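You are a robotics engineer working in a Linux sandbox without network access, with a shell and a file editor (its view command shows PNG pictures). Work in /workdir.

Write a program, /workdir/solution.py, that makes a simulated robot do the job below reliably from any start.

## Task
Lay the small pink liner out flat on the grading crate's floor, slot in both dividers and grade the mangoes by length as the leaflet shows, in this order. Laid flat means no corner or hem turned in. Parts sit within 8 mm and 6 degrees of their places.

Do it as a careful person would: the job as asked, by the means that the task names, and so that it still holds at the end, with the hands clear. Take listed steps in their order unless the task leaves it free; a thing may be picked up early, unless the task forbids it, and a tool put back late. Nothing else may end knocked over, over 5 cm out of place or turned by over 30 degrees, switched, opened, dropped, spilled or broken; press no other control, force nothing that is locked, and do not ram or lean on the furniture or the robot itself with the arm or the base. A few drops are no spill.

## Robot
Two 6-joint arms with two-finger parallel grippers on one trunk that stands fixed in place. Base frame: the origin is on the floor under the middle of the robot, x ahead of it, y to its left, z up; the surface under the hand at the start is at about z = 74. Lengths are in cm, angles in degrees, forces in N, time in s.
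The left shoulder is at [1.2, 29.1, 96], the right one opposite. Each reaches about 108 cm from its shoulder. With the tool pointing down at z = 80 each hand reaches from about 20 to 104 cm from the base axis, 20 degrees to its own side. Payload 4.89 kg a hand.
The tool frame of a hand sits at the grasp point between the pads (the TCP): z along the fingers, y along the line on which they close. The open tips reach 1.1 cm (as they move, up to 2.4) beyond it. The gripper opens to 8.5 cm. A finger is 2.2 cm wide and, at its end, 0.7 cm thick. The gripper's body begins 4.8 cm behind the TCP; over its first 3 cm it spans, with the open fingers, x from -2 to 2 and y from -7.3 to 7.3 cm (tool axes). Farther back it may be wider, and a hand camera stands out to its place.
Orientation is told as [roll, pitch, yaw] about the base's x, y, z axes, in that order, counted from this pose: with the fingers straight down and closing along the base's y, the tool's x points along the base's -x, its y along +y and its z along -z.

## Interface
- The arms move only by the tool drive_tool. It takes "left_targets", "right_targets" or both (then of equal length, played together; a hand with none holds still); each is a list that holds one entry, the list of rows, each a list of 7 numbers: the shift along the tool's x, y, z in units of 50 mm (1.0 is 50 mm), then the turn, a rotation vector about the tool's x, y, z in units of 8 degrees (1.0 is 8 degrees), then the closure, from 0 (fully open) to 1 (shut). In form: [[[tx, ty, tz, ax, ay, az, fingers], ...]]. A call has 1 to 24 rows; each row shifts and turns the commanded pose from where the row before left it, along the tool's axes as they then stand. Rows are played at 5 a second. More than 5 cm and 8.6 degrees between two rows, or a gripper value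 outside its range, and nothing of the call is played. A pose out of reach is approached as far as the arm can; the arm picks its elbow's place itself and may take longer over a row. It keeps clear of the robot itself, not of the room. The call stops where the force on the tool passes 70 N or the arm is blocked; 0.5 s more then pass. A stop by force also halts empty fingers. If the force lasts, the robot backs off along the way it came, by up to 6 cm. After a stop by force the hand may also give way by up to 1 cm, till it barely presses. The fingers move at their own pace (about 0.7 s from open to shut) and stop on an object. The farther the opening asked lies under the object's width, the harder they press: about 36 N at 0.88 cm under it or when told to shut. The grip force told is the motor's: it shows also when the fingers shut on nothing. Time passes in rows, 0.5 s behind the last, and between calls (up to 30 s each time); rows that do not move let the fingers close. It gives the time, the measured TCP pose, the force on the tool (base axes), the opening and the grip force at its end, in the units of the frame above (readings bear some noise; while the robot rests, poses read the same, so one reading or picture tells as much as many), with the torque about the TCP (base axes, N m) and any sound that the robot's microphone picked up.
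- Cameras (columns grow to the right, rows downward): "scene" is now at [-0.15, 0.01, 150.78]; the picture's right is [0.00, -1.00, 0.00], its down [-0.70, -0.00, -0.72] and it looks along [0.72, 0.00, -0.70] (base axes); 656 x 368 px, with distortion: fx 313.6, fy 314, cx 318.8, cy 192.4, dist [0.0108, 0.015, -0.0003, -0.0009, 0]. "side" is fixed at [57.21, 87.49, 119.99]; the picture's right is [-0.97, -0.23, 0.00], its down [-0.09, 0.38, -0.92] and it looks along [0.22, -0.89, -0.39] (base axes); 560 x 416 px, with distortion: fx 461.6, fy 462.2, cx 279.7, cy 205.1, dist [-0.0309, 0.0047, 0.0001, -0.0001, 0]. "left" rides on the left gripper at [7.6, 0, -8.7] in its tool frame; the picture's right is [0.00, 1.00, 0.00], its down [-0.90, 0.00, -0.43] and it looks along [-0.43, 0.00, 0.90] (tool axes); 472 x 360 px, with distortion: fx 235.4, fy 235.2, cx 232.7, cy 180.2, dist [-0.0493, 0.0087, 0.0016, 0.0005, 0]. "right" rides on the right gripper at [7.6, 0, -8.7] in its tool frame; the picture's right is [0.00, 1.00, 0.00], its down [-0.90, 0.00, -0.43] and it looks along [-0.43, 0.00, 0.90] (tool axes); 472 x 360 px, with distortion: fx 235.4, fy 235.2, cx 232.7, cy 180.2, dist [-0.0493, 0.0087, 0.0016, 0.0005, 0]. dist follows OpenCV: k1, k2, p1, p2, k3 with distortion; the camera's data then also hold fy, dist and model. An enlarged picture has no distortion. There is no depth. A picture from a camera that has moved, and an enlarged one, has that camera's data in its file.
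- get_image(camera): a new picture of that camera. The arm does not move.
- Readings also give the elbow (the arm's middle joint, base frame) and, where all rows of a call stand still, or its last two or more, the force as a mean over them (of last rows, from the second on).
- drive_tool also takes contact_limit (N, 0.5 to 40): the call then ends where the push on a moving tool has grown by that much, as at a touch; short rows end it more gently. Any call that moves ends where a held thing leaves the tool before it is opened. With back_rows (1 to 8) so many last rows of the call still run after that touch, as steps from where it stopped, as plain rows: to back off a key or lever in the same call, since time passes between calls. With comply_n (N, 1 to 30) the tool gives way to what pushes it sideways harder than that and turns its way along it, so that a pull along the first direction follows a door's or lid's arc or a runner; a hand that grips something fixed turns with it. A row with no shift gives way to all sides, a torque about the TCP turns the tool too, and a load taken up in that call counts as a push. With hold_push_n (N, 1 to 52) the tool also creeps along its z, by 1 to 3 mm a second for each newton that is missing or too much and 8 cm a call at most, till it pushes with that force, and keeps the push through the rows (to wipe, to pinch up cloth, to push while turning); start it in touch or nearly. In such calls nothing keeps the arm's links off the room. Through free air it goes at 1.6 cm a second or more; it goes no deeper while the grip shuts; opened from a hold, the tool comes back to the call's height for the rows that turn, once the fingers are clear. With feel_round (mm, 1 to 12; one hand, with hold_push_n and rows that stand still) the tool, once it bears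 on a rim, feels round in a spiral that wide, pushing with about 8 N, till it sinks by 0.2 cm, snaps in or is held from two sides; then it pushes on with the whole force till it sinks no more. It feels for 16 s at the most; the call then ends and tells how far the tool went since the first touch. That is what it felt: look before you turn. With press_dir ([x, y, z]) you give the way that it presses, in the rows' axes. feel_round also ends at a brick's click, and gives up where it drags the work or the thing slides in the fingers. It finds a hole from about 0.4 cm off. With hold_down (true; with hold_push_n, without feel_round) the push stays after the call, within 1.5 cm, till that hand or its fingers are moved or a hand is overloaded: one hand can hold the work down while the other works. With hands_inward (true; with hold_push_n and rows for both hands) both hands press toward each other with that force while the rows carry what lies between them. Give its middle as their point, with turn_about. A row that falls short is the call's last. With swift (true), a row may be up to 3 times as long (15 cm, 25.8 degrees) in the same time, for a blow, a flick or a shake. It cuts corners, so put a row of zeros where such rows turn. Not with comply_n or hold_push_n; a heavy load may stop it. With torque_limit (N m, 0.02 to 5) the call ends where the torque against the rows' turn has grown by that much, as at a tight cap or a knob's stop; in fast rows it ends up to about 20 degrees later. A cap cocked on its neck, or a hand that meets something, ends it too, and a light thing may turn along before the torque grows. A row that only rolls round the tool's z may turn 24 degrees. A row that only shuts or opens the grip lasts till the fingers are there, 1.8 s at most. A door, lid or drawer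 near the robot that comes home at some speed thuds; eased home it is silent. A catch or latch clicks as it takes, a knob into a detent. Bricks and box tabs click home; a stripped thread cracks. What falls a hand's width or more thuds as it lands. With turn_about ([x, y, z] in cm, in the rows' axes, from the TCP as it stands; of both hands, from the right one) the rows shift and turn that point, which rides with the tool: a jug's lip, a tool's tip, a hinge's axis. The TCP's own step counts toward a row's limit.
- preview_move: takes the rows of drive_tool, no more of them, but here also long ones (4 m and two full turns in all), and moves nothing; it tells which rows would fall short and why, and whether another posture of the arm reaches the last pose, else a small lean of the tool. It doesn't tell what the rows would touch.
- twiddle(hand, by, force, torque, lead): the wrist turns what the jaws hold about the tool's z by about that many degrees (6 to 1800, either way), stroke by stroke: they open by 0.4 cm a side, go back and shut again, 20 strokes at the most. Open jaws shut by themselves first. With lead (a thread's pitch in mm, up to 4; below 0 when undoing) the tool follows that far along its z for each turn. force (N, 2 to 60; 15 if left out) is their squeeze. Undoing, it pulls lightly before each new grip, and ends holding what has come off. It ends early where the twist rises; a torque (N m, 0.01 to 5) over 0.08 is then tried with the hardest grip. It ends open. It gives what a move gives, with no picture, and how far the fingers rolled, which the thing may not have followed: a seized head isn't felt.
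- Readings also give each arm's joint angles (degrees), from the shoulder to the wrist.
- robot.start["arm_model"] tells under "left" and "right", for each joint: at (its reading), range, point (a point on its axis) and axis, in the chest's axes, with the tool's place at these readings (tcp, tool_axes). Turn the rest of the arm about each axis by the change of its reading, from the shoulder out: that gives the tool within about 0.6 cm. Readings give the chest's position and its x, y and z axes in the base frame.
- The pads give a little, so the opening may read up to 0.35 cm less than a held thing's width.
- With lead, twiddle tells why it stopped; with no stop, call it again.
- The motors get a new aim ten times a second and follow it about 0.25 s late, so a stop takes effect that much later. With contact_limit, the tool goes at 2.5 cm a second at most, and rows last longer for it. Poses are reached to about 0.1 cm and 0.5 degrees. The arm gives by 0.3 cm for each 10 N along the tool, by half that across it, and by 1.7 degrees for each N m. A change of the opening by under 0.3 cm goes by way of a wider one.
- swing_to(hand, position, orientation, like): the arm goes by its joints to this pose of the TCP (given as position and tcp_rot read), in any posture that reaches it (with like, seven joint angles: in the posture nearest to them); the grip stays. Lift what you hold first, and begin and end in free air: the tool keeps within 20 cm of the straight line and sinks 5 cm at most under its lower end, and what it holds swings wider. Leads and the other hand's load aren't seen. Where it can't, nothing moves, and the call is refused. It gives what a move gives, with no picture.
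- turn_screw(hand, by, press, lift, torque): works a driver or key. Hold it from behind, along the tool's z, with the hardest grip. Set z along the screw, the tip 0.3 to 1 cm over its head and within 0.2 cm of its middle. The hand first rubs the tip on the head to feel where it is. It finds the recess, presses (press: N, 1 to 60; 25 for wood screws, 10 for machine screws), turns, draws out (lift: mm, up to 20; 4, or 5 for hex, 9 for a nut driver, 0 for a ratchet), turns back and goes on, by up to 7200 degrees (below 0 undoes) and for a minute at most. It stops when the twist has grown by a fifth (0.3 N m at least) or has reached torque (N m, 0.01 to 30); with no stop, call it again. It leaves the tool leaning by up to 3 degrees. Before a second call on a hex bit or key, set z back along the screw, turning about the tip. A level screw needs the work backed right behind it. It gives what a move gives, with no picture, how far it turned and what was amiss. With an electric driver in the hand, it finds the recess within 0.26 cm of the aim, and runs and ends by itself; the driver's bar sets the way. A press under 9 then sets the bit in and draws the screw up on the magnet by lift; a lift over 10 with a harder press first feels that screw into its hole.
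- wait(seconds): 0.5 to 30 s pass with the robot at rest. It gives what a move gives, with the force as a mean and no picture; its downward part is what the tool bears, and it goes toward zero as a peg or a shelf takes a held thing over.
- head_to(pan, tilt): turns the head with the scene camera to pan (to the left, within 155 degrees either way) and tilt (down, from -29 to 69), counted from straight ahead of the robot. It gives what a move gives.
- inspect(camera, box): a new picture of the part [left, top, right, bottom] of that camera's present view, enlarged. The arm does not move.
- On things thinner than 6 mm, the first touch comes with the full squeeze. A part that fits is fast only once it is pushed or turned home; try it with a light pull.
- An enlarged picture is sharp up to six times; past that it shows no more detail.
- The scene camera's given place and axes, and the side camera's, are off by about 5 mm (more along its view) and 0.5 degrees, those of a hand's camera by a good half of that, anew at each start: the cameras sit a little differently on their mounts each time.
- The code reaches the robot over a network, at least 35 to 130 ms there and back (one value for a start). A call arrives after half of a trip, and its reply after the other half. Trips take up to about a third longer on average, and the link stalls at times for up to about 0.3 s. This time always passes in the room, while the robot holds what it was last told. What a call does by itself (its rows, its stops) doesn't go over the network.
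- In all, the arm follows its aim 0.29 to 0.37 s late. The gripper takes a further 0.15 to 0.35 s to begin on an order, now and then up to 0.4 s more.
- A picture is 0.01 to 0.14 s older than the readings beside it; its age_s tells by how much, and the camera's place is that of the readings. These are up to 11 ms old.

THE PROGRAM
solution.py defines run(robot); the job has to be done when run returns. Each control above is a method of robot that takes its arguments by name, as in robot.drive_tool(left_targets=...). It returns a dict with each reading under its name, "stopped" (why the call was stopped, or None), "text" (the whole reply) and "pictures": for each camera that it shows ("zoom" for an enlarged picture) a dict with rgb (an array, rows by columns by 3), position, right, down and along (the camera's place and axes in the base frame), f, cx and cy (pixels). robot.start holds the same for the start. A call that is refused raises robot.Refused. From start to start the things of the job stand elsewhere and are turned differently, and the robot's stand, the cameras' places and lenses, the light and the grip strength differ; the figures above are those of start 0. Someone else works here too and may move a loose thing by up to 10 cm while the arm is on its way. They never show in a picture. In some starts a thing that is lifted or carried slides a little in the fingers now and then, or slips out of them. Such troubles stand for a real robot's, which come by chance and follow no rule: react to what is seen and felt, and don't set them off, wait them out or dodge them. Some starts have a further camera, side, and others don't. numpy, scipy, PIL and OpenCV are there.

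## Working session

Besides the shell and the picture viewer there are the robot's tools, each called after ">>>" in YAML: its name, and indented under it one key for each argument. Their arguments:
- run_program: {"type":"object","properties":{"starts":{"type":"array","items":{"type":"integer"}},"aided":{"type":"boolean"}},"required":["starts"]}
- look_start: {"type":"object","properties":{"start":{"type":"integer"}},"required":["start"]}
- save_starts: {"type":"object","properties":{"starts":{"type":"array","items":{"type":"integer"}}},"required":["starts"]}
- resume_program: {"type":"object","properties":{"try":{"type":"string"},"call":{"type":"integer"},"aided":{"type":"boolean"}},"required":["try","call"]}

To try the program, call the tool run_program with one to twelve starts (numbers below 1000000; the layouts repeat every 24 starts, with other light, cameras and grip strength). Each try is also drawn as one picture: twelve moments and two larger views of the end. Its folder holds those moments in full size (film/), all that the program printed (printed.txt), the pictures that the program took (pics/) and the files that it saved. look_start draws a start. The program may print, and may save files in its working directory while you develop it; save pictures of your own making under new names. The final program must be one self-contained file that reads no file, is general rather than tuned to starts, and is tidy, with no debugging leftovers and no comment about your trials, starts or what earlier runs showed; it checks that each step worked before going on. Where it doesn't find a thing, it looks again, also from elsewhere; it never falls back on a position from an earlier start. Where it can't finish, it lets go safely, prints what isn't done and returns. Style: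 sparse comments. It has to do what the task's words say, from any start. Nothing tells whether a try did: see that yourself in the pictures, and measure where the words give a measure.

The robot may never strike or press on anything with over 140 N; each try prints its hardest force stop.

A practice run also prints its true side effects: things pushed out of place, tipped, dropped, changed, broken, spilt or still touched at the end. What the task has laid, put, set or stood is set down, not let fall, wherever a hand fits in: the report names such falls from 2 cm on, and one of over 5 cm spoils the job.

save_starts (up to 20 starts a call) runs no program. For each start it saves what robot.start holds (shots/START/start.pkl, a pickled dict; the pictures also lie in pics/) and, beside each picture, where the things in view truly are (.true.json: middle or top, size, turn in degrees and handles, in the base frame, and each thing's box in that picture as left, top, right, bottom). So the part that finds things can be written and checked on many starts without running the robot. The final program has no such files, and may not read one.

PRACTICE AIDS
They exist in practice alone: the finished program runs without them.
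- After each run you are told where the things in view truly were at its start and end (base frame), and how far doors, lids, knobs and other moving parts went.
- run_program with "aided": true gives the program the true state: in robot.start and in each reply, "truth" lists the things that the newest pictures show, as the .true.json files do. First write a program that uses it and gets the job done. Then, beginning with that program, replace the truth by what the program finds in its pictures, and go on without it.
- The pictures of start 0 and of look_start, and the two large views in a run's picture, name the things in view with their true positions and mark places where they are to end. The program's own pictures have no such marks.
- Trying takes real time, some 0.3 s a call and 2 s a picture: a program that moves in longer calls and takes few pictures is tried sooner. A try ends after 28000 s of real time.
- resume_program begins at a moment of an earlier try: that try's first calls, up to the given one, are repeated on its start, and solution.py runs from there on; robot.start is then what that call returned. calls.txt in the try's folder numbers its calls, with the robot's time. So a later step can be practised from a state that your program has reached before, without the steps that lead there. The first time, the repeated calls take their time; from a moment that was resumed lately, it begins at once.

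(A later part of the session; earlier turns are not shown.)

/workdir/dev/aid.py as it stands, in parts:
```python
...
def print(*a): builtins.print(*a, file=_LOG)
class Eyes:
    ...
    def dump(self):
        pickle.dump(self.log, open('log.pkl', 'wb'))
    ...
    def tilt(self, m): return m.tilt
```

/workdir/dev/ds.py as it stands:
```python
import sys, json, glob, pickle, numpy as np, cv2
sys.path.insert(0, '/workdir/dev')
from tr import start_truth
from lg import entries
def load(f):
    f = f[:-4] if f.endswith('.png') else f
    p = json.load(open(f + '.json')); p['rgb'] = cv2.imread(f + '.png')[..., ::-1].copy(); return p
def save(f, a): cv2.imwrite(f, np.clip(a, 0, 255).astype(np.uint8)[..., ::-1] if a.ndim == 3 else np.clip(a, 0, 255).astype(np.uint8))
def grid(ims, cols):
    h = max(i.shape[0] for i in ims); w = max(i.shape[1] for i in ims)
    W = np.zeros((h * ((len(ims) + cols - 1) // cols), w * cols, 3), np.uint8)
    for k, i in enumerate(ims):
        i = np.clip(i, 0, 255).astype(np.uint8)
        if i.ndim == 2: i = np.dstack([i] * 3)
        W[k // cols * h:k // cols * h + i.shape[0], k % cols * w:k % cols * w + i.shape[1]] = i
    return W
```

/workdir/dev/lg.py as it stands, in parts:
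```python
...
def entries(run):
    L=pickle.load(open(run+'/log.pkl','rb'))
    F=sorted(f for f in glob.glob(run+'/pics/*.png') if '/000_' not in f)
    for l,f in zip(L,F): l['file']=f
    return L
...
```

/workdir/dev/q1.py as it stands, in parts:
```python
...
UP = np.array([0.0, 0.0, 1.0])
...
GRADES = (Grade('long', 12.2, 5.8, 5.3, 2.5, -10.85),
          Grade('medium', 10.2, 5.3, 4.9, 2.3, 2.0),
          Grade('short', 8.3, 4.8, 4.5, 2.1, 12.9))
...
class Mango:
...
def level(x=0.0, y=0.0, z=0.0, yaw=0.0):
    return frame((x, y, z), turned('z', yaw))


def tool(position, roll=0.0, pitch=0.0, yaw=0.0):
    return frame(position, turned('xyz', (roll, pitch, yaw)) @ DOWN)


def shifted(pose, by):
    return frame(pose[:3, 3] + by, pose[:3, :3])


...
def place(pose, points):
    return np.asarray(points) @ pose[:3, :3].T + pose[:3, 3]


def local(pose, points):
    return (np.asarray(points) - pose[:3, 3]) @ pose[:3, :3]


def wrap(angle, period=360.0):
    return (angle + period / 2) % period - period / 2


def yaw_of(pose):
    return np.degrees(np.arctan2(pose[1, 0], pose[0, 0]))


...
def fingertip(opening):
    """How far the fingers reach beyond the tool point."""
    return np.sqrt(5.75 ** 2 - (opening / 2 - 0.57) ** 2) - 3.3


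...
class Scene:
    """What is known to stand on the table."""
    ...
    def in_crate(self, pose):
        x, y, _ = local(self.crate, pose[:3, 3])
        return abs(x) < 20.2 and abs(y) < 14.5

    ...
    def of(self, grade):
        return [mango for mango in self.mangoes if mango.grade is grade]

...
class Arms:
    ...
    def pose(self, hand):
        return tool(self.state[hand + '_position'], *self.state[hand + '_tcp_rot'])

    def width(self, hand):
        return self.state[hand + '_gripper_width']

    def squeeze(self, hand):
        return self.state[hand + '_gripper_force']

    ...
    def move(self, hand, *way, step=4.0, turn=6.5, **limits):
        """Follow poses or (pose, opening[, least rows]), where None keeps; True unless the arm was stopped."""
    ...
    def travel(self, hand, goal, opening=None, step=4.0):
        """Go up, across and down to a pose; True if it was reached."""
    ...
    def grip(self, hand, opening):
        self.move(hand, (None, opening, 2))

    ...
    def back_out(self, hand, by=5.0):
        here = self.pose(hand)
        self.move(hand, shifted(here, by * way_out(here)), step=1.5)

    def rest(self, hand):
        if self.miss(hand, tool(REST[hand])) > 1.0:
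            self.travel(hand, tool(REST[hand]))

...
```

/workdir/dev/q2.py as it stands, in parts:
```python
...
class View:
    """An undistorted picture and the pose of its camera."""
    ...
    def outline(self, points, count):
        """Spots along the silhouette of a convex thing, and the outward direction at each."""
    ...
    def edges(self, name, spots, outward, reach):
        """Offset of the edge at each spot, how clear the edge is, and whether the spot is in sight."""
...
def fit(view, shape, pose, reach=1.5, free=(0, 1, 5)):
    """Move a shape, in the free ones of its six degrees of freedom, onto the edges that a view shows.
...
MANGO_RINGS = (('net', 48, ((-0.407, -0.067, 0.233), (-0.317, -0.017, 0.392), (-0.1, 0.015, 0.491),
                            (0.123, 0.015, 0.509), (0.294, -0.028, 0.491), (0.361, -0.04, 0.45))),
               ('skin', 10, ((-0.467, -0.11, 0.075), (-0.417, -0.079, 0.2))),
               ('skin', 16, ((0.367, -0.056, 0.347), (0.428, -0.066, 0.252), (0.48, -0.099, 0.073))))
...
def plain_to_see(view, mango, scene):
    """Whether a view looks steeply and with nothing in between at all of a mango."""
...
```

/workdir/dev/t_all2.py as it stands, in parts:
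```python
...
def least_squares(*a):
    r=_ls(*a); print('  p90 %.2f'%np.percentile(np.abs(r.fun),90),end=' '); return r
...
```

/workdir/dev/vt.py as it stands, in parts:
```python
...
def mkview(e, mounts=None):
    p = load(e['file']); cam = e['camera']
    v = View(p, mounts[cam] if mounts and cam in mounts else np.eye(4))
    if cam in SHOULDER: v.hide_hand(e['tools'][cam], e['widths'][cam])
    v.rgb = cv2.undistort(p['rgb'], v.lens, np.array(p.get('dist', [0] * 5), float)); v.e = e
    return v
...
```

>>> run_program:
  starts: [142,136]
  aided: true

```text
start 142: the program ran to its end; ended at 775 s after 398 calls; force stops 0; side effects: grade long1 broken; grade long2 broken; grade medium1 broken; grade short1 broken; grade short2 broken; picture: runs/044_start142/film.png
truly, at the start (base frame, cm): small pink liner middle [80.0, 35.5, 74.1], its own corners [[63.9, 24.5, 74.0], [96.8, 25.7, 74.0], [96.1, 46.5, 74.0], [63.1, 45.4, 74.0]], 100% lying open; grading crate's floor top [79.0, -8.0, 74.8], turned -90.0 degrees; crate divider middle [79.4, 20.0, 79.1], turned -7.0 degrees; crate divider middle [78.9, 16.4, 79.1], turned -7.0 degrees; long netted mango middle [69.3, -33.8, 76.5], turned -4.0 degrees; long netted mango middle [93.8, -44.2, 76.5], turned 178.0 degrees; long netted mango middle [80.7, -53.6, 76.5], turned -5.0 degrees; medium netted mango middle [82.8, -33.5, 76.3], turned 177.0 degrees; medium netted mango middle [68.1, -43.3, 76.3], turned 1.0 degrees; medium netted mango middle [98.8, -53.7, 76.3], turned -23.0 degrees; short netted mango middle [98.2, -35.2, 76.1], turned 13.0 degrees; short netted mango middle [81.1, -44.2, 76.1], turned -177.0 degrees; short netted mango middle [67.9, -56.4, 76.1],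 turned -174.0 degrees; grading crate middle [79.0, -8.0, 79.5], turned -90.0 degrees; divider holder middle [79.1, 18.2, 75.1], turned -7.0 degrees
truly, at the end (base frame, cm): small pink liner middle [80.0, 35.5, 74.1], its own corners [[63.9, 24.5, 74.0], [96.8, 25.7, 74.0], [96.1, 46.5, 74.0], [63.1, 45.4, 74.0]], 100% lying open; grading crate's floor top [79.0, -8.0, 74.8], turned -90.0 degrees; crate divider middle [79.4, 20.0, 79.1], turned -7.0 degrees; crate divider middle [78.9, 16.4, 79.1], turned -7.0 degrees; long netted mango middle [69.3, -33.8, 76.5], turned -4.0 degrees; long netted mango middle [94.0, -44.3, 76.5], turned 178.0 degrees; long netted mango middle [80.4, -53.8, 76.5], turned -5.0 degrees; medium netted mango middle [82.8, -33.5, 76.3], turned 177.0 degrees; medium netted mango middle [67.8, -43.4, 76.3], turned 2.0 degrees; medium netted mango middle [98.8, -53.7, 76.3], turned -23.0 degrees; short netted mango middle [98.2, -35.2, 76.1], turned 13.0 degrees; short netted mango middle [81.6, -44.3, 76.1], turned -177.0 degrees; short netted mango middle [68.2, -56.5, 76.1], turned -175.0 degrees

start 136: the program ran to its end; ended at 605 s after 321 calls; force stops 0; side effects: grade long2 broken; grade medium1 broken; grade short1 broken; grade short2 broken; picture: runs/044_start136/film.png
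truly, at the start (base frame, cm): small pink liner middle [80.0, 40.5, 74.1], its own corners [[63.9, 29.5, 74.0], [96.9, 30.6, 74.0], [96.1, 51.5, 74.0], [63.2, 50.4, 74.0]], 100% lying open; grading crate's floor top [80.1, -4.1, 74.8], turned -179.0 degrees; crate divider middle [76.3, 18.8, 79.1], turned 9.0 degrees; crate divider middle [76.8, 15.3, 79.1], turned 9.0 degrees; long netted mango middle [69.2, -27.8, 76.5], turned 24.0 degrees; long netted mango middle [96.2, -39.6, 76.5], turned 176.0 degrees; long netted mango middle [80.3, -47.8, 76.5], turned -3.0 degrees; medium netted mango middle [83.6, -28.6, 76.3], turned 173.0 degrees; medium netted mango middle [67.9, -38.3, 76.3], turned -3.0 degrees; medium netted mango middle [98.0, -51.4, 76.3], turned 8.0 degrees; short netted mango middle [102.2, -28.0, 76.1], turned -33.0 degrees; short netted mango middle [80.1, -38.0, 76.1], turned 178.0 degrees; short netted mango middle [65.1, -49.0, 76.1], turned 175.0 degrees; grading crate middle [80.1, -4.1, 79.5], turned -179.0 degrees; divider holder middle [76.6, 17.1, 75.1], turned 9.0 degrees
truly, at the end (base frame, cm): small pink liner middle [80.0, 40.5, 74.1], its own corners [[63.9, 29.5, 74.0], [96.9, 30.6, 74.0], [96.1, 51.5, 74.0], [63.2, 50.4, 74.0]], 100% lying open; grading crate's floor top [80.1, -4.1, 74.8], turned -179.0 degrees; crate divider middle [76.3, 18.8, 79.1], turned 9.0 degrees; crate divider middle [76.8, 15.3, 79.1], turned 9.0 degrees; long netted mango middle [69.2, -27.8, 76.5], turned 24.0 degrees; long netted mango middle [96.2, -39.6, 76.5], turned 176.0 degrees; long netted mango middle [80.0, -47.9, 76.5], turned -3.0 degrees; medium netted mango middle [83.6, -28.6, 76.3], turned 173.0 degrees; medium netted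 mango middle [67.6, -38.6, 76.3], turned -3.0 degrees; medium netted mango middle [98.0, -51.4, 76.3], turned 8.0 degrees; short netted mango middle [102.2, -28.0, 76.1], turned -33.0 degrees; short netted mango middle [80.3, -37.8, 76.1], turned 177.0 degrees; short netted mango middle [65.3, -48.9, 76.1], turned 174.0 degrees
```

```bash
cd /workdir; for s in 142 136; do f=runs/044_start$s/log.txt; awk '{n[$4]++; if ($NF=="EVENT") e[$4]++} END {for (k in n) printf "%s %d/%d  ", k, e[k], n[k]; print ""}' $f; grep EVENT $f; done; head -25 runs/044_start142/log.txt
```

```text
C 7/25  D 1/25  R 9/25  L 1/25  M 5/25  
0 long 1 R ask 5.21 [2.5]5.19/0 >5.19/0 W0 5.11 EVENT
0 long 6 R ask 4.74 [2.9]4.88/0 >4.82/1 W0 4.74 EVENT
0 long 10 C ask 4.43 [2.6]4.44/3 >4.47/2 W0 4.52 EVENT
0 long 16 R ask 4.18 [1.8]4.23/1 >4.23/0 W0 4.15 EVENT
0 long 20 C ask 3.93 [2.8]4.01/4 >3.98/3 W0 4.08 EVENT
1 long 5 R ask 5.14 [2.4]5.20/0 >5.20/0 W0 5.12 EVENT
1 long 8 D ask 4.36 [2.7]4.48/6 >4.48/5 W0 4.65 EVENT
1 long 12 M ask 4.14 [2.8]4.24/4 >4.24/4 W0 4.35 EVENT
1 long 24 C ask 4.02 [2.8]4.17/7 >4.12/4 W0 4.24 EVENT
2 medium 1 M ask 4.76 [2.4]4.81/0 >4.81/0 W0 4.73 EVENT
2 medium 3 C ask 4.40 [1.6]4.18/29 >4.47/1 W0 4.39 EVENT
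2 medium 9 R ask 4.12 [2.8]3.92/26 >4.22/2 W0 4.27 EVENT
2 medium 14 R ask 4.06 [1.9]4.11/2 >4.11/2 W0 4.03 EVENT
3 short 0 M ask 4.46 [2.8]4.52/2 >4.52/2 W0 4.58 EVENT
3 short 4 L ask 4.54 [3.5]4.62/1 >4.62/0 W0 4.54 EVENT
3 short 8 R ask 4.16 [2.7]4.20/2 >4.20/1 W0 4.12 EVENT
3 short 15 M ask 3.76 [2.5]3.86/3 >3.86/3 W0 3.96 EVENT
4 short 1 C ask 4.49 [2.6]4.52/0 >4.52/0 W0 4.44 EVENT
4 short 2 R ask 4.02 [3.1]4.09/0 >4.09/1 W0 4.01 EVENT
4 short 6 C ask 3.74 [2.4]3.81/3 >3.81/1 W0 3.73 EVENT
4 short 12 R ask 3.51 [3.1]3.60/4 >3.60/3 W0 3.68 EVENT
4 short 16 C ask 3.37 [2.3]3.52/5 >3.48/3 W0 3.58 EVENT
4 short 19 M ask 3.19 [3.3]3.34/4 >3.27/4 W0 3.38 EVENT
C 5/20  D 0/20  R 4/20  L 4/20  M 2/20  
0 long 2 L ask 5.19 [2.4]5.26/0 >5.26/0 W0 5.18 EVENT
0 long 5 C ask 4.75 [2.3]4.85/3 >4.85/2 W0 4.92 EVENT
0 long 13 M ask 4.47 [3.1]4.45/0 >4.45/0 W0 4.37 EVENT
0 long 17 L ask 4.02 [2.6]4.07/4 >4.07/4 W0 4.20 EVENT
0 long 20 C ask 3.91 [2.4]3.96/1 >3.96/2 W0 4.01 EVENT
1 medium 19 C ask 4.39 [2.4]4.44/0 >4.44/0 W0 4.36 EVENT
1 medium 24 C ask 3.94 [2.2]4.07/4 >3.89/0 W0 3.81 EVENT
2 short 9 R ask 4.42 [3.3]4.38/1 >4.38/1 W0 4.30 EVENT
2 short 20 L ask 3.99 [3.1]4.05/0 >4.05/0 W0 3.97 EVENT
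2 short 24 R ask 3.63 [3.5]3.70/4 >3.70/3 W0 3.79 EVENT
3 short 4 L ask 4.46 [2.6]4.48/0 >4.48/0 W0 4.40 EVENT
3 short 7 C ask 4.04 [2.3]4.08/0 >4.08/1 W0 4.00 EVENT
3 short 15 M ask 3.68 [2.7]3.76/4 >3.76/2 W0 3.83 EVENT
3 short 18 R ask 3.51 [3.4]3.59/2 >3.59/1 W0 3.51 EVENT
3 short 23 R ask 3.27 [2.8]3.34/4 >3.34/4 W0 3.46 EVENT
0 long 0 C ask 5.24 [1.6]5.40/6 >5.40/6 W0 5.58 
0 long 1 R ask 5.21 [2.5]5.19/0 >5.19/0 W0 5.11 EVENT
0 long 2 L ask 4.69 [3.8]4.87/7 >4.87/8 W0 5.12 
0 long 3 M ask 4.69 [2.7]4.90/8 >4.90/9 W0 5.17 
0 long 4 D ask 4.46 [1.5]4.76/16 >4.76/16 W0 5.25 
0 long 5 C ask 4.76 [1.7]4.89/8 >4.89/7 W0 5.12 
0 long 6 R ask 4.74 [2.9]4.88/0 >4.82/1 W0 4.74 EVENT
0 long 7 L ask 4.32 [3.8]4.51/11 >4.51/10 W0 4.84 
0 long 8 M ask 4.36 [2.7]4.55/7 >4.55/7 W0 4.77 
0 long 9 D ask 4.09 [2.0]4.41/18 >4.41/18 W0 4.96 
0 long 10 C ask 4.43 [2.6]4.44/3 >4.47/2 W0 4.52 EVENT
0 long 11 R ask 4.10 [2.7]4.29/11 >4.25/10 W0 4.57 
0 long 12 L ask 4.12 [3.5]4.28/8 >4.28/9 W0 4.55 
0 long 13 M ask 4.12 [2.9]4.25/5 >4.25/5 W0 4.41 
0 long 14 D ask 3.81 [2.1]4.08/16 >4.08/16 W0 4.59 
0 long 15 C ask 4.11 [2.4]4.17/4 >3.88/27 W0 4.71 
0 long 16 R ask 4.18 [1.8]4.23/1 >4.23/0 W0 4.15 EVENT
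0 long 17 L ask 3.73 [3.6]3.97/14 >3.97/13 W0 4.38 
0 long 18 M ask 3.82 [2.8]4.01/10 >4.01/10 W0 4.32 
0 long 19 D ask 3.59 [2.3]3.94/17 >3.94/17 W0 4.47 
0 long 20 C ask 3.93 [2.8]4.01/4 >3.98/3 W0 4.08 EVENT
0 long 21 R ask 3.66 [2.7]3.86/10 >3.86/10 W0 4.17 
0 long 22 L ask 3.70 [3.7]3.88/9 >3.88/9 W0 4.16 
0 long 23 M ask 3.72 [2.7]3.87/9 >3.87/10 W0 4.18 
0 long 24 D ask 3.47 [2.4]3.80/17 >3.80/18 W0 4.35 
```

```bash
cd /workdir; cat > dev/x2.py <<'E'

def run(robot):
    a = Arms(robot); log = open('log.txt', 'w', buffering=1)
    TT = robot.get_image(camera='scene')['truth']
    cy = [t for t in TT if 'floor' in t['name']][0]['top'][1]
    T = [t for t in TT if 'mango' in t['name'] and t['centre'][1] < cy - 31 and t['centre'][0] < 95]
    a.rest('left')
    def g(o):
        a.grip('right', o)
        return '%.2f/%.0f' % (a.width('right'), a.squeeze('right'))
    for k, t in enumerate(T):
        gr = [g_ for g_ in GRADES if t['name'].startswith(g_.name)][0]; W = gr.width
        W0 = W + {'short': 0.06, 'medium': -0.05, 'long': -0.12}[gr.name]
        P = tool(np.array(t['centre']) + (0, 0, fingertip(gr.width - 0.3) - 1.4), yaw=wrap(t['yaw'], 180))
        if not a.travel('right', shifted(P, 8 * UP), gr.width + 1): continue
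        a.move('right', P, step=1)
        out = []
        for d in (0.7, 0.8, 0.9, 1.0, 1.1, 1.2)[:4 + k % 3 if len(T) == 5 else 3 + k % 2]:
            s = g(W0 - d); a.state = robot.wait(seconds=5); s += '>%.2f/%.0f' % (a.width('right'), a.squeeze('right')); g(W + 0.5)
            out.append('%.1f: %s ref %s' % (d, s, g(W0 - 0.7))); g(W + 0.5)
        print(k, gr.name, ' | '.join(out), file=log)
        g(W + 1.0)
        a.back_out('right')
E
cat dev/q1.py dev/x2.py > solution.py
```

```text
(no output)
```

>>> run_program:
  starts: [142,136]
  aided: true

```text
start 142: the program ran to its end; ended at 359 s after 146 calls; force stops 0; side effects: grade long1 broken; grade long2 broken; grade medium1 broken; grade short1 broken; grade short2 broken; picture: runs/045_start142/film.png
truly, at the start (base frame, cm): small pink liner middle [80.0, 35.5, 74.1], its own corners [[63.9, 24.5, 74.0], [96.8, 25.7, 74.0], [96.1, 46.5, 74.0], [63.1, 45.4, 74.0]], 100% lying open; grading crate's floor top [79.0, -8.0, 74.8], turned -90.0 degrees; crate divider middle [79.4, 20.0, 79.1], turned -7.0 degrees; crate divider middle [78.9, 16.4, 79.1], turned -7.0 degrees; long netted mango middle [69.3, -33.8, 76.5], turned -4.0 degrees; long netted mango middle [93.8, -44.2, 76.5], turned 178.0 degrees; long netted mango middle [80.7, -53.6, 76.5], turned -5.0 degrees; medium netted mango middle [82.8, -33.5, 76.3], turned 177.0 degrees; medium netted mango middle [68.1, -43.3, 76.3], turned 1.0 degrees; medium netted mango middle [98.8, -53.7, 76.3], turned -23.0 degrees; short netted mango middle [98.2, -35.2, 76.1], turned 13.0 degrees; short netted mango middle [81.1, -44.2, 76.1], turned -177.0 degrees; short netted mango middle [67.9, -56.4, 76.1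], turned -174.0 degrees; grading crate middle [79.0, -8.0, 79.5], turned -90.0 degrees; divider holder middle [79.1, 18.2, 75.1], turned -7.0 degrees
truly, at the end (base frame, cm): small pink liner middle [80.0, 35.5, 74.1], its own corners [[63.9, 24.5, 74.0], [96.8, 25.7, 74.0], [96.1, 46.5, 74.0], [63.1, 45.4, 74.0]], 100% lying open; grading crate's floor top [79.0, -8.0, 74.8], turned -90.0 degrees; crate divider middle [79.4, 20.0, 79.1], turned -7.0 degrees; crate divider middle [78.9, 16.4, 79.1], turned -7.0 degrees; long netted mango middle [69.3, -33.8, 76.5], turned -4.0 degrees; long netted mango middle [93.9, -44.2, 76.5], turned 178.0 degrees; long netted mango middle [80.5, -53.5, 76.5], turned -4.0 degrees; medium netted mango middle [82.8, -33.5, 76.3], turned 177.0 degrees; medium netted mango middle [67.8, -43.3, 76.3], turned 1.0 degrees; medium netted mango middle [98.8, -53.7, 76.3], turned -23.0 degrees; short netted mango middle [98.2, -35.2, 76.1], turned 13.0 degrees; short netted mango middle [81.2, -44.1, 76.1], turned -179.0 degrees; short netted mango middle [67.9, -56.3, 76.1], turned -175.0 degrees

start 136: the program ran to its end; ended at 217 s after 91 calls; force stops 0; side effects: grade long2 broken; grade medium1 broken; grade short1 broken; grade short2 broken; picture: runs/045_start136/film.png
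truly, at the start (base frame, cm): small pink liner middle [80.0, 40.5, 74.1], its own corners [[63.9, 29.5, 74.0], [96.9, 30.6, 74.0], [96.1, 51.5, 74.0], [63.2, 50.4, 74.0]], 100% lying open; grading crate's floor top [80.1, -4.1, 74.8], turned -179.0 degrees; crate divider middle [76.3, 18.8, 79.1], turned 9.0 degrees; crate divider middle [76.8, 15.3, 79.1], turned 9.0 degrees; long netted mango middle [69.2, -27.8, 76.5], turned 24.0 degrees; long netted mango middle [96.2, -39.6, 76.5], turned 176.0 degrees; long netted mango middle [80.3, -47.8, 76.5], turned -3.0 degrees; medium netted mango middle [83.6, -28.6, 76.3], turned 173.0 degrees; medium netted mango middle [67.9, -38.3, 76.3], turned -3.0 degrees; medium netted mango middle [98.0, -51.4, 76.3], turned 8.0 degrees; short netted mango middle [102.2, -28.0, 76.1], turned -33.0 degrees; short netted mango middle [80.1, -38.0, 76.1], turned 178.0 degrees; short netted mango middle [65.1, -49.0, 76.1], turned 175.0 degrees; grading crate middle [80.1, -4.1, 79.5], turned -179.0 degrees; divider holder middle [76.6, 17.1, 75.1], turned 9.0 degrees
truly, at the end (base frame, cm): small pink liner middle [80.0, 40.5, 74.1], its own corners [[63.9, 29.5, 74.0], [96.9, 30.6, 74.0], [96.1, 51.5, 74.0], [63.2, 50.4, 74.0]], 100% lying open; grading crate's floor top [80.1, -4.1, 74.8], turned -179.0 degrees; crate divider middle [76.3, 18.8, 79.1], turned 9.0 degrees; crate divider middle [76.8, 15.3, 79.1], turned 9.0 degrees; long netted mango middle [69.2, -27.8, 76.5], turned 24.0 degrees; long netted mango middle [96.2, -39.6, 76.5], turned 176.0 degrees; long netted mango middle [80.2, -47.9, 76.5], turned -3.0 degrees; medium netted mango middle [83.6, -28.6, 76.3], turned 173.0 degrees; medium netted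 mango middle [67.7, -38.2, 76.3], turned -3.0 degrees; medium netted mango middle [98.0, -51.4, 76.3], turned 8.0 degrees; short netted mango middle [102.2, -28.0, 76.1], turned -33.0 degrees; short netted mango middle [80.2, -38.0, 76.1], turned 178.0 degrees; short netted mango middle [65.1, -49.0, 76.1], turned 175.0 degrees
```

```bash
cd /workdir; cat runs/045_start142/log.txt runs/045_start136/log.txt
```

```text
0 long 0.7: 5.26/14>5.26/13 ref 5.19/14 | 0.8: 5.11/12>5.11/12 ref 5.20/9 | 0.9: 5.04/16>5.04/15 ref 5.14/9 | 1.0: 4.90/12>4.90/12 ref 5.14/4
1 long 0.7: 5.20/11>5.20/10 ref 5.15/11 | 0.8: 5.10/14>5.10/14 ref 5.21/10 | 0.9: 5.06/16>5.06/16 ref 5.14/9 | 1.0: 4.96/15>4.96/15 ref 5.12/0 | 1.1: 4.74/7>4.74/8 ref 4.97/1
2 medium 0.7: 4.83/12>4.83/13 ref 4.80/10 | 0.8: 4.69/13>4.69/13 ref 4.76/10 | 0.9: 4.60/15>4.60/14 ref 4.71/8 | 1.0: 4.59/19>4.59/18 ref 4.74/6 | 1.1: 4.50/15>4.50/16 ref 4.71/4 | 1.2: 4.44/19>4.44/20 ref 4.68/4
3 short 0.7: 4.45/15>4.45/15 ref 4.44/13 | 0.8: 4.36/15>4.36/16 ref 4.42/10 | 0.9: 4.36/17>4.36/17 ref 4.38/10 | 1.0: 4.24/19>4.24/19 ref 4.39/7
4 short 0.7: 4.43/14>4.43/14 ref 4.43/13 | 0.8: 4.38/15>4.38/12 ref 4.39/8 | 0.9: 4.22/11>4.22/12 ref 4.38/0 | 1.0: 4.02/0>3.86/1 ref 4.17/0 | 1.1: 3.80/2>3.80/2 ref 4.18/0
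0 long 0.7: 5.25/12>5.25/13 ref 5.17/12 | 0.8: 5.14/13>5.14/12 ref 5.11/0 | 0.9: 4.72/4>4.72/4 ref 4.99/0
1 medium 0.7: 4.79/11>4.79/11 ref 4.84/12 | 0.8: 4.70/9>4.70/9 ref 4.74/7 | 0.9: 4.64/12>4.64/12 ref 4.73/6 | 1.0: 4.53/14>4.53/14 ref 4.68/5
2 short 0.7: 4.47/14>4.47/13 ref 4.41/12 | 0.8: 4.33/15>4.33/14 ref 4.40/13 | 0.9: 4.30/16>4.30/16 ref 4.39/7
3 short 0.7: 4.47/14>4.47/14 ref 4.45/12 | 0.8: 4.39/15>4.39/15 ref 4.43/11 | 0.9: 4.32/16>4.32/16 ref 4.40/8 | 1.0: 4.20/17>4.20/18 ref 4.25/2
```

```bash
cd /workdir; python3 - <<'E'
import re,glob,numpy as np
D=[]
for r in sorted(glob.glob('runs/034_*')):
    for l in open(r+'/log.txt'):
        m=re.search(r"CARRY (\w+) \(([-\d.]+) ([-\d.]+) ([\d.]+) .*\[\s*([-\d.]+)\s+([-\d.]+)\s+([-\d.]+)\]",l)
        if m: cur=(m[1],float(m[4]),float(m[5]),float(m[6]),abs(float(m[7]))>90)
        m=re.search(r"grip_softly \(\w+, 'w ([\d.]+) of ([\d.]+)', ([\d.]+)",l)
        if m: D.append((float(m[2]),cur[1]>{'long':77,'medium':76.8,'short':76.6}[cur[0]],cur[2],cur[3]*(-1 if cur[4] else 1),float(m[1])+float(m[3])/31,int(r[-3:])))
D=np.array(D)
for W in (5.8,5.3,4.8):
    d=D[D[:,0]==W]
    for name,s in (('roll<-10',d[:,3]<-10),('mid',abs(d[:,3])<=10),('roll>10',d[:,3]>10),('table',d[:,1]==0),('bay',d[:,1]==1),('|pitch|>20',abs(d[:,2])>20)):
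        if s.any(): print(W,name,s.sum(),'%.2f sd %.2f min %.2f max %.2f'%(d[s,4].mean(),d[s,4].std(),d[s,4].min(),d[s,4].max()))
E
```

```text
5.8 roll<-10 12 5.77 sd 0.12 min 5.40 max 5.89
5.8 mid 19 5.67 sd 0.07 min 5.58 max 5.85
5.8 roll>10 17 5.77 sd 0.07 min 5.65 max 5.92
5.8 table 40 5.73 sd 0.09 min 5.58 max 5.92
5.8 bay 8 5.72 sd 0.13 min 5.40 max 5.82
5.8 |pitch|>20 2 5.67 sd 0.01 min 5.66 max 5.69
5.3 roll<-10 18 5.31 sd 0.09 min 5.14 max 5.45
5.3 mid 20 5.23 sd 0.07 min 5.10 max 5.38
5.3 roll>10 20 5.30 sd 0.10 min 5.07 max 5.48
5.3 table 41 5.29 sd 0.09 min 5.10 max 5.48
5.3 bay 17 5.26 sd 0.09 min 5.07 max 5.39
5.3 |pitch|>20 1 5.29 sd 0.00 min 5.29 max 5.29
4.8 roll<-10 20 4.76 sd 0.09 min 4.57 max 4.96
4.8 mid 21 4.82 sd 0.11 min 4.56 max 5.00
4.8 roll>10 12 4.84 sd 0.04 min 4.79 max 4.92
4.8 table 38 4.82 sd 0.08 min 4.69 max 5.00
4.8 bay 15 4.76 sd 0.13 min 4.56 max 4.96
4.8 |pitch|>20 3 4.85 sd 0.04 min 4.80 max 4.90
```

```bash
cd /workdir; cat > dev/t_tilt.py <<'E'
import re,glob,sys,numpy as np,pickle
D=[]
for r in sorted(sum((glob.glob('runs/%s_*'%a) for a in sys.argv[1:]),[])):
    L=pickle.load(open(r+'/log.pkl','rb'))
    def near(call,p,name,after):
        for e in (L if after else L[::-1]):
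            if 'call' not in e or (e['call']>call)!=after: continue
            c=[t for t in e['truth'] if t['name'].startswith(name) and np.hypot(t['centre'][0]-p[0],t['centre'][1]-p[1])<2]
            if c: return c[0]
    lines=open(r+'/log.txt').read().split('\n')
    for i,l in enumerate(lines):
        m=re.search(r"CARRY (\w+) \(([-\d.]+) ([-\d.]+) ([\d.]+) ([-\d.]+)\) -> \(([-\d.]+) ([-\d.]+) ([\d.]+) ([-\d.]+)\).*\[\s*([-\d.]+)\s+([-\d.]+)\s+([-\d.]+)\] call (\d+)",l)
        if not m: continue
        v=list(map(float,m.groups()[1:])); c=int(v[-1])
        sd=[re.search(r"c(\d+) .*touch set_down left ([\d.]+) F (.*)",x) for x in lines[i:i+9]]; sd=[x for x in sd if x]
        gs=[re.search(r"'w ([\d.]+) of ([\d.]+)', ([\d.]+)",x) for x in lines[i:i+6]]; gs=[x for x in gs if x]
        if not sd: continue
        a=near(c,v[0:2],m[1],False); b=near(int(sd[0][1]),v[4:6],m[1],True)
        if not a or not b: print('?',r,l); continue
        yaw=np.radians(v[7]); d=np.array(b['centre'][:2])-v[4:6]; dx,dy=d@(np.cos(yaw),np.sin(yaw)),d@(-np.sin(yaw),np.cos(yaw))
        roll=v[9]*(-1 if abs(v[10])>90 else 1)
        D.append((m[1],int(v[9]),int(abs(v[10])>90),int(v[8]),a['tilt'],b['tilt'],round(dx,1),round(dy,1),round((b['yaw']-v[7]+180)%360-180),float(gs[0][3]),float(sd[0][2]),r[-3:],c))
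for g in ('long','medium','short'):
    print(g)
    for roll in sorted({d[1] for d in D if d[0]==g}):
        print('  roll',roll,' '.join('%d>%d(%.1f,%.1f,%d)'%(d[4],d[5],*d[6:9]) for d in D if d[0]==g and d[1]==roll))
pickle.dump(D,open('dev/tilt.pkl','wb'))
E
python3 dev/t_tilt.py 034
```

```text
long
  roll -24 5>6(0.0,-0.2,-1) 6>5(-0.0,-0.1,-2) 15>15(0.1,-0.1,1) 5>6(0.1,-0.3,-2) 6>5(-0.0,-0.1,-1) 6>6(-0.2,0.0,-1) 6>6(0.2,-0.3,0) 6>6(-0.1,-0.0,2) 6>6(0.2,-0.1,-2) 6>5(0.0,0.0,-1)
  roll -20 6>5(-0.1,0.0,1) 6>5(0.2,0.1,0) 6>5(0.2,-0.1,1) 6>5(0.1,0.0,1) 6>5(-0.1,0.0,-1) 5>6(-0.3,0.0,0)
  roll -8 15>15(0.1,-0.0,1)
  roll -4 15>16(0.2,0.1,0) 16>14(-0.2,0.1,0)
  roll 0 6>5(-0.2,0.0,0) 6>6(-0.0,0.0,0) 6>5(0.1,-0.1,0) 6>5(-0.0,0.1,0) 6>6(-0.0,-0.1,0) 6>6(0.2,-0.2,0) 6>5(-0.0,0.1,0) 6>6(-0.0,-0.0,0) 6>5(-0.2,0.0,-1) 6>5(0.1,0.0,0) 6>5(-0.0,-0.1,0) 6>5(-0.1,-0.1,0)
  roll 4 6>6(-0.3,0.0,0) 6>6(0.2,-0.2,1) 6>5(0.1,0.1,1) 6>6(0.0,0.0,-1)
  roll 12 6>6(-0.1,-0.1,0)
  roll 16 6>6(0.1,0.0,-1) 6>6(-0.2,-0.1,-2)
  roll 20 5>5(0.1,0.2,0) 6>6(-0.0,-0.0,0) 6>6(-0.0,0.2,0) 6>5(-0.1,0.1,0) 6>5(-0.0,0.2,0) 6>6(-0.1,-0.2,1)
  roll 24 6>5(0.1,-0.2,-1) 6>5(0.1,-0.0,0) 6>6(-0.0,-0.5,-2) 6>5(-0.1,-0.1,0)
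medium
  roll -20 6>6(-0.1,0.1,1) 14>18(-0.1,-0.1,-1) 6>6(0.4,0.1,-1) 6>6(-0.3,-0.2,-1) 16>14(-0.1,0.4,-2) 6>6(-0.2,0.1,-1) 6>6(-0.4,-0.3,-1) 6>14(0.4,-0.6,-3) 14>16(-0.3,-0.2,1) 6>6(-0.2,0.1,0) 6>6(-0.2,0.0,1) 14>20(-0.2,-0.3,1) 14>18(-0.1,-0.2,1) 6>6(0.1,0.1,1) 16>18(-0.0,-0.0,1)
  roll -16 6>16(0.5,-0.5,0)
  roll -12 16>16(0.0,0.2,0)
  roll -4 6>6(-0.2,-0.1,-2)
  roll 0 6>6(0.1,0.0,-1) 6>6(-0.1,0.1,1) 6>6(0.1,-0.1,1) 6>16(0.5,-0.5,2) 6>6(0.2,0.0,1) 6>6(-0.1,-0.2,1) 16>14(0.2,0.2,0) 6>6(0.1,0.0,0) 6>6(0.1,0.0,1) 6>6(0.1,-0.0,1) 6>6(0.3,-0.0,1) 6>6(0.0,0.0,1) 6>6(0.2,0.0,0) 6>6(-0.0,0.0,0) 6>6(0.0,0.1,1)
  roll 4 16>14(-0.1,0.2,0) 6>6(-0.1,0.1,0) 6>6(-0.1,-0.3,-1) 6>6(-0.2,-0.1,0)
  roll 16 6>6(-0.0,-0.0,-1) 6>6(-0.1,-0.1,-2) 6>6(-0.1,-0.0,0) 15>16(0.1,-0.1,1)
  roll 20 6>14(0.3,-0.6,-2) 6>6(0.1,0.1,0) 6>6(-0.1,0.0,4) 6>6(-0.2,-0.1,2) 6>6(0.3,-0.3,0) 6>6(0.3,0.1,0) 6>6(-0.3,-0.2,-2) 6>5(0.0,0.1,-3) 5>6(-0.2,-0.0,1) 6>14(-0.1,-0.5,0) 6>6(0.0,0.0,0) 6>6(-0.0,0.0,-2) 6>6(-0.1,0.0,1) 6>6(0.0,0.0,-2) 6>6(0.1,-0.3,2) 6>6(0.2,0.1,0) 6>16(0.4,-0.6,0)
short
  roll -20 16>17(-0.0,0.0,0) 16>17(0.1,0.0,0) 16>17(-0.4,-0.0,0) 16>17(-0.1,-0.1,-1) 16>17(0.2,-0.1,0) 16>18(0.1,0.0,0) 16>17(0.1,-0.0,-1) 16>14(0.1,0.2,-2) 16>17(-0.0,-0.0,0)
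  roll -16 16>14(-0.0,-0.1,0) 14>7(-0.3,0.3,2)
  roll -12 7>7(0.2,-0.0,4)
  roll 0 16>16(-0.0,0.0,0) 16>14(-0.1,-0.1,1) 16>16(0.2,-0.1,-1) 16>17(-0.2,-0.0,1) 17>18(0.1,-0.1,5) 16>17(0.0,-0.3,-1) 17>17(-0.1,-0.2,2) 16>17(0.0,-0.2,1) 16>16(0.1,0.0,0) 16>14(0.3,0.1,0) 16>16(-0.1,0.2,-2) 16>14(-0.2,0.2,-3) 14>17(-0.1,-0.3,3) 16>16(0.0,0.0,0) 16>15(0.1,0.1,-1) 16>14(-0.2,0.2,-1) 14>7(-0.4,-0.2,1) 16>14(-0.2,0.2,-2) 14>17(0.1,-0.3,3)
  roll 4 16>17(0.0,-0.2,1) 16>18(0.2,-0.3,2)
  roll 16 16>14(-0.1,0.0,0) 16>6(-0.2,0.3,-1) 6>7(0.1,0.0,-1) 7>6(-0.0,-0.1,4) 16>14(-0.2,0.1,-2) 16>15(-0.1,0.0,3) 16>15(-0.1,0.1,-2) 15>15(0.0,0.1,0) 16>15(-0.2,0.0,-1) 16>14(-0.3,-0.1,1) 16>15(0.1,-0.1,-1) 16>14(0.2,-0.0,1) 16>14(-0.1,-0.0,-2) 14>14(-0.1,-0.0,0)
  roll 20 14>14(-0.3,-0.1,2) 16>17(0.0,0.2,0) 14>17(0.1,-0.1,1) 15>17(-0.2,-0.0,4) 14>15(-0.1,0.2,3) 16>18(0.2,-0.1,0)
```

```bash
cd /workdir; cat > dev/t_err.py <<'E'
import re,glob,sys,numpy as np
from collections import defaultdict
D=defaultdict(list)
for r in sorted(sum((glob.glob('runs/%s_*'%a) for a in sys.argv[1:]),[])):
    for l in open(r+'/log.txt'):
        for m in re.finditer(r"(lon|med|sho)(~?)(?:<([-\d.]+) ([-\d.]+) ([-\d.]+)>|\([-\d ]+\)) e\[([-\d.]+) ([-\d.]+) ([-\d.]+) t(\d+)\]",l):
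            row='table' if m[4] is None else int(round(float(m[4])/7.6))
            D[m[1]+m[2],str(row),int(m[9])>10].append([float(m[k]) for k in (6,7,8)])
for k in sorted(D):
    a=np.array(D[k]); print(k,len(a),a.mean(0).round(2),a.std(0).round(2),a[:,2].min(),a[:,2].max())
E
python3 dev/t_err.py 034; cat dev/t_shape.py | head -60; cat dev/t_bay.py
```

```text
('lon', '-1', False) 40 [ 0.05 -0.09 -0.9 ] [0.08 0.06 0.49] -2.0 -0.0
('lon', '-1', True) 4 [ 0.02 -0.18 -0.75] [0.04 0.04 0.43] -1.0 -0.0
('lon', '0', False) 21 [ 0.04 -0.06  0.19] [0.08 0.05 0.39] 0.0 1.0
('lon', '0', True) 3 [ 0.   -0.17 -1.67] [0.   0.05 0.47] -2.0 -1.0
('lon', '1', False) 48 [0.02 0.01 1.46] [0.07 0.07 0.5 ] 1.0 2.0
('lon', 'table', False) 97 [ 0.03 -0.01  0.2 ] [0.08 0.08 1.31] -3.0 4.0
('lon', 'table', True) 2 [0.1  0.05 1.  ] [0.   0.05 0.  ] 1.0 1.0
('med', '-1', False) 61 [ 0.03 -0.08 -1.26] [0.08 0.06 0.92] -4.0 -0.0
('med', '0', False) 20 [-0.01  0.   -0.6 ] [0.07 0.06 0.92] -2.0 1.0
('med', '0', True) 6 [ 0.03 -0.17 -2.67] [0.05 0.05 0.47] -3.0 -2.0
('med', '1', False) 24 [-0.02  0.02  1.  ] [0.07 0.08 0.58] -1.0 2.0
('med', '1', True) 22 [0.08 0.05 0.68] [0.08 0.05 0.63] -1.0 2.0
('med', 'table', False) 165 [-0.03  0.01 -0.09] [0.09 0.08 1.35] -4.0 4.0
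('med', 'table', True) 6 [ 0.1  -0.07 -0.33] [0.06 0.05 0.47] -1.0 0.0
('sho', '-1', False) 11 [-0.05 -0.09 -2.09] [0.05 0.08 1.08] -4.0 -1.0
('sho', '-1', True) 47 [ 0.1  -0.03 -2.98] [0.06 0.06 1.28] -5.0 -1.0
('sho', '0', False) 2 [ 0.1 -0.1 -3. ] [0. 0. 0.] -3.0 -3.0
('sho', '0', True) 25 [ 0.08 -0.06 -3.64] [0.08 0.07 0.97] -6.0 -2.0
('sho', '1', True) 43 [0.03 0.06 0.21] [0.08 0.06 0.82] -1.0 2.0
('sho', 'table', True) 210 [ 0.02 -0.01  0.89] [0.08 0.08 1.1 ] -3.0 3.0
import sys; sys.path.insert(0,'dev')
from vt import *
M=pickle.load(open('dev/mounts.pkl','rb'))
D=[]
for r in RUNS[:6]:
    for e in entries(r):
        if e['tag'] not in('mango','survey','bay'): continue
        v=mkview(e,M[os.path.basename(r)])
        for t in e['truth']:
            if 'mango' not in t['name'] or 'centre' not in t: continue
            g=[g for g in GRADES if t['name'].startswith(g.name)][0]
            if t['tilt']!=(16 if g.name=='short' else 6): continue
            T=level(*t['centre'],t['yaw']); d=v.eye-T[:3,3]
            if np.hypot(*d[:2])<0.45*d[2] and v.sample('seen',place(T,box(g.length,g.width))).min()>0.9: D.append((v,g,T,e['tag']))
print(len(D),[sum(d[1] is g for d in D) for g in GRADES])
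# rows: x, y, half width (fractions)
NET=np.array([(-.42,-.03,.27),(-.3,0,.41),(-.1,.02,.5),(.12,.02,.52),(.3,0.01,.49),(.375,0,.44)])
TIP=np.array([(-.5,-.12,.06),(-.47,-.1,.14),(-.425,-.08,.2)])
CAP=np.array([(.385,-.03,.36),(.45,-.04,.26),(.5,-.06,.08)])
A=np.linspace(0,2*np.pi,16,endpoint=False)
def rings(R,g,ex):
    x,y,r=R.T[...,None]; c,s=r*np.cos(A),r*np.sin(A)
    P=np.stack([x+0.035*c-0.14*x*s,y+c,0.05+s],-1).reshape(-1,3)*(g.length,g.width,g.height)
    return P
def unpack(x): return x[:18].reshape(-1,3),x[18:27].reshape(-1,3),x[27:36].reshape(-1,3),x[36:]
x=x0=np.r_[NET.ravel(),TIP.ravel(),CAP.ravel(),0]
for it in range(4):
    obs={}
    P=unpack(x)
    for v,g,T,tag in D:
        for k,(name,n) in enumerate((('net',48),('skin',12),('skin',16))):
            sp,ou=v.outline(place(T,rings(P[k],g,P[3])),n); of,st,se=v.edges(name,sp,ou,0.6)
            ok=(st>0.45)&se; N=(ou@T[:3,:3])[ok]
            obs.setdefault((g,k),[]).append(np.c_[N,(local(T,sp)[ok]*N).sum(1)+of[ok]])
    obs={k:np.vstack(o) for k,o in obs.items()}
    def res(x):
        P=unpack(x); return {k:(o[:,:3]@rings(P[k[1]],k[0],P[3]).T).max(1)-o[:,3] for k,o in obs.items()}
    r=least_squares(lambda x:np.r_[np.concatenate(list(res(x).values())),(x-x0)*60],x,loss='soft_l1',f_scale=0.1,diff_step=None); x=r.x
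    print(it,np.median(np.abs(r.fun)).round(3))
for p in unpack(x): print(p.round(3).tolist())
for (g,k),e in res(x).items():
    o=obs[g,k]; sol=np.linalg.lstsq(np.c_[o[:,:2],np.ones(len(o))],e,rcond=None)[0]
    print(g.name,k,len(e),np.median(np.abs(e)).round(3),sol.round(2))
import sys; sys.path.insert(0,'dev')
from vt import *
np.set_printoptions(linewidth=200,suppress=True,precision=1)
ims=[]
for a in sys.argv[1:]:
    r,i=a.split(':'); e=entries('runs/'+r)[int(i)]; v=mkview(e,e.get('mounts')); items=[]; out=[]
    for t in e['truth']:
        if 'mango' not in t['name']: continue
        g=[g for g in GRADES if t['name'].startswith(g.name)][0]; P=level(*t['centre'],t['yaw'])
        if np.abs(v.project(P[:3,3][None])[0]-(236,180)).max()>150: continue
        f=fit(v,mango_shape(g,1),P); items+=[(place(f.pose,p),(255,0,0)) for _,p,_ in mango_shape(g,1)]
        out.append('%s t%d s%.2f e%s %.0f'%(g.name[:3],t['tilt'],f.support,local(P,f.pose[:3,3])[:2],wrap(yaw_of(f.pose)-t['yaw'])))
    print(a,e['tag'],' | '.join(out))
    ims.append(draw(v,items,2,rot=False)[120:660,200:760])
while len(ims)%3: ims.append(ims[0]*0)
save('dev/m.png',np.vstack([np.hstack(ims[i:i+3]) for i in range(0,len(ims),3)]))
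```

```bash
cd /workdir; cat > dev/t_shape2.py <<'E'
import sys; sys.path.insert(0,'dev')
from vt import *
cv2.setNumThreads(1)
rng=np.random.default_rng(0)
D=[]
for r in sorted(glob.glob('runs/034_*')+glob.glob('runs/031_*')):
    E=entries(r)
    for e in E:
        if e['tag'] not in('look_into_bay','look_at') or 'file' not in e or not e.get('mounts'): continue
        if rng.random()>(0.6 if e['tag']=='look_into_bay' else 0.3): continue
        v=mkview(e,e['mounts']); S=pickle.loads(e['scene']); sc=Scene(S['crate'],S['slotted']); n=0
        for t in e['truth']:
            if 'mango' not in t['name'] or 'centre' not in t: continue
            g=[g for g in GRADES if t['name'].startswith(g.name)][0]
            if t['tilt'] not in ((14,15,16,17,18) if g.name=='short' else (5,6)): continue
            T=level(*t['centre'],t['yaw'])
            if plain_to_see(v,Mango(g,T),sc) and sc.in_crate(T)==(e['tag']=='look_into_bay'):
                row='table' if not sc.in_crate(T) else str(int(round(local(sc.crate,T[:3,3])[1]/7.6)))
                D.append((v,g.name,T,row)); n+=1
        v.maps={k:(v.maps[k]*255).astype(np.uint8) for k in('net','skin','seen')}; del v.rgb,v.e
print(len(D))
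pickle.dump([(id(v),v.__dict__,g,T,row) for v,g,T,row in D],open('/tmp/shape.pkl','wb'))
E
python3 dev/t_shape2.py; ls -la /tmp/shape.pkl; free -g | head -2
```

```text
725
-rw-r--r-- 1 agent agent 146599078 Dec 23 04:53 /tmp/shape.pkl
               total        used        free      shared  buff/cache   available
Mem:               3           0           3           0           0           3
```

```bash
cd /workdir; cat > dev/t_shape3.py <<'E'
import sys; sys.path.insert(0,'dev')
from vt import *
cv2.setNumThreads(1)
np.set_printoptions(linewidth=200,suppress=True,precision=3)
GN={g.name:g for g in GRADES}
class V8(View):
    def __init__(s,d): s.__dict__=d
    def sample(s,name,p): return View.sample(s,name,p).astype(np.float32)/255
D=[(V8(d),GN[g],T,row) for _,d,g,T,row in pickle.load(open('/tmp/shape.pkl','rb'))]
R0=np.array([(x,y,0.05,r) for _,_,rings in MANGO_RINGS for x,y,r in rings]); PARTS=(slice(0,6),slice(6,8),slice(8,11))
A=np.linspace(0,2*np.pi,16,endpoint=False)
def shape(x,g):
    R=x[:44].reshape(-1,4); a,b,c=x[44:47]; rot=Rotation.from_rotvec(x[47:50]*(g.name=='short')).as_matrix()
    X,Y,Z,r=R.T[...,None]; ac,up=r*np.cos(A),r*np.sin(A)
    P=(np.stack([X+a*ac+b*X*up+c*up,Y+ac,Z+up],-1)*(g.length,g.width,g.height))@rot.T
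    return [(n,P[s].reshape(-1,3),k) for (n,k,_),s in zip(MANGO_RINGS,PARTS)]
x=x0=np.r_[R0.ravel(),0.035,-0.14,0,0,0,0]
def report(x):
    S={}
    for v,g,T,row in D:
        f=fit(v,shape(x,g),T,1.0); S.setdefault((g.name,row),[]).append((*local(T,f.pose[:3,3])[:2],wrap(yaw_of(f.pose)-yaw_of(T)),f.support))
    for k in sorted(S): a=np.array(S[k]); print(k,len(a),a.mean(0).round(2),a.std(0).round(2))
report(x)
for it in range(4):
    obs={}
    for v,g,T,row in D:
        for k,(name,P,n) in enumerate(shape(x,g)):
            sp,ou=v.outline(place(T,P),n); of,st,se=v.edges(name,sp,ou,0.5)
            ok=(st>0.35)&se; N=(ou@T[:3,:3])[ok]
            obs.setdefault((g,k),[]).append(np.c_[N,(local(T,sp)[ok]*N).sum(1)+of[ok]])
    obs={k:np.vstack(o) for k,o in obs.items()}
    def res(x):
        S={g:shape(x,g) for g in GRADES}; return {k:(o[:,:3]@S[k[0]][k[1]][1].T).max(1)-o[:,3] for k,o in obs.items()}
    w=np.r_[np.tile((40,40,25,40),11),20,10,20,5,5,5]
    r=least_squares(lambda x:np.r_[np.concatenate(list(res(x).values())),(x-x0)*w],x,loss='soft_l1',f_scale=0.1,max_nfev=12); x=r.x
    print(it,np.median(np.abs(r.fun)).round(3),flush=True)
print(x[:44].reshape(-1,4)); print(x[44:47],np.degrees(x[47:])); np.save('dev/shape.npy',x)
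report(x)
E
time python3 dev/t_shape3.py
```

```text
('long', '-1') 55 [ 0.   -0.09 -0.5   0.71] [0.11 0.06 0.81 0.16]
('long', '0') 32 [-0.04  0.02  0.28  0.61] [0.12 0.27 0.64 0.21]
('long', '1') 50 [-0.03  0.02  1.4   0.79] [0.13 0.06 0.48 0.12]
('long', 'table') 58 [0.03 0.01 0.18 0.8 ] [0.06 0.07 1.12 0.1 ]
('medium', '-1') 79 [ 0.01 -0.11 -0.98  0.71] [0.11 0.06 1.97 0.18]
('medium', '0') 40 [-0.01 -0.04  0.14  0.61] [0.09 0.08 1.19 0.2 ]
('medium', '1') 34 [-0.05  0.04  0.89  0.55] [0.1  0.22 1.71 0.22]
('medium', 'table') 98 [-0.02  0.03 -0.23  0.73] [0.08 0.08 1.3  0.1 ]
('short', '-1') 61 [ 0.14 -0.05 -3.01  0.61] [0.1  0.08 1.61 0.15]
('short', '0') 41 [ 0.14 -0.04 -2.27  0.55] [0.12 0.06 1.9  0.16]
('short', '1') 55 [0.08 0.05 0.47 0.64] [0.11 0.05 1.27 0.19]
('short', 'table') 122 [ 0.03 -0.01  0.95  0.68] [0.07 0.08 1.   0.07]
0 0.083
1 0.082
2 0.083
3 0.083
[[-0.402 -0.063  0.121  0.182]
 [-0.321 -0.032  0.043  0.371]
 [-0.147  0.011  0.005  0.472]
 [ 0.122  0.011  0.09   0.497]
 [ 0.287 -0.026  0.121  0.481]
 [ 0.363 -0.034  0.107  0.426]
 [-0.469 -0.133 -0.02   0.065]
 [-0.416 -0.073  0.01   0.19 ]
 [ 0.357 -0.03   0.303  0.256]
 [ 0.419 -0.068  0.109  0.253]
 [ 0.476 -0.097  0.159  0.049]]
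[ 0.035 -0.152 -0.013] [-1.488  6.854  0.118]
('long', '-1') 55 [-0.01 -0.03 -0.45  0.77] [0.06 0.04 0.46 0.15]
('long', '0') 32 [ 0.01 -0.03 -0.15  0.67] [0.07 0.2  1.11 0.24]
('long', '1') 50 [-0.04  0.    0.79  0.76] [0.07 0.05 0.77 0.12]
('long', 'table') 58 [0.01 0.03 0.44 0.77] [0.08 0.07 0.85 0.08]
('medium', '-1') 79 [-0.03 -0.05 -0.06  0.74] [0.06 0.07 0.93 0.19]
('medium', '0') 40 [-0.02 -0.02 -0.62  0.67] [0.07 0.05 0.79 0.2 ]
('medium', '1') 34 [-0.04 -0.02  0.48  0.58] [0.09 0.18 0.78 0.21]
('medium', 'table') 98 [-0.02  0.05  0.71  0.71] [0.09 0.09 0.95 0.09]
('short', '-1') 61 [ 0.1  -0.   -1.44  0.68] [0.19 0.08 1.7  0.17]
('short', '0') 41 [ 0.08  0.04 -1.05  0.65] [0.13 0.06 0.67 0.18]
('short', '1') 55 [ 0.05  0.04 -0.01  0.66] [0.12 0.06 1.06 0.18]
('short', 'table') 122 [-0.01  0.01  0.54  0.68] [0.07 0.09 1.05 0.08]
real	0m37.982s
user	0m56.047s
sys	0m0.572s
```

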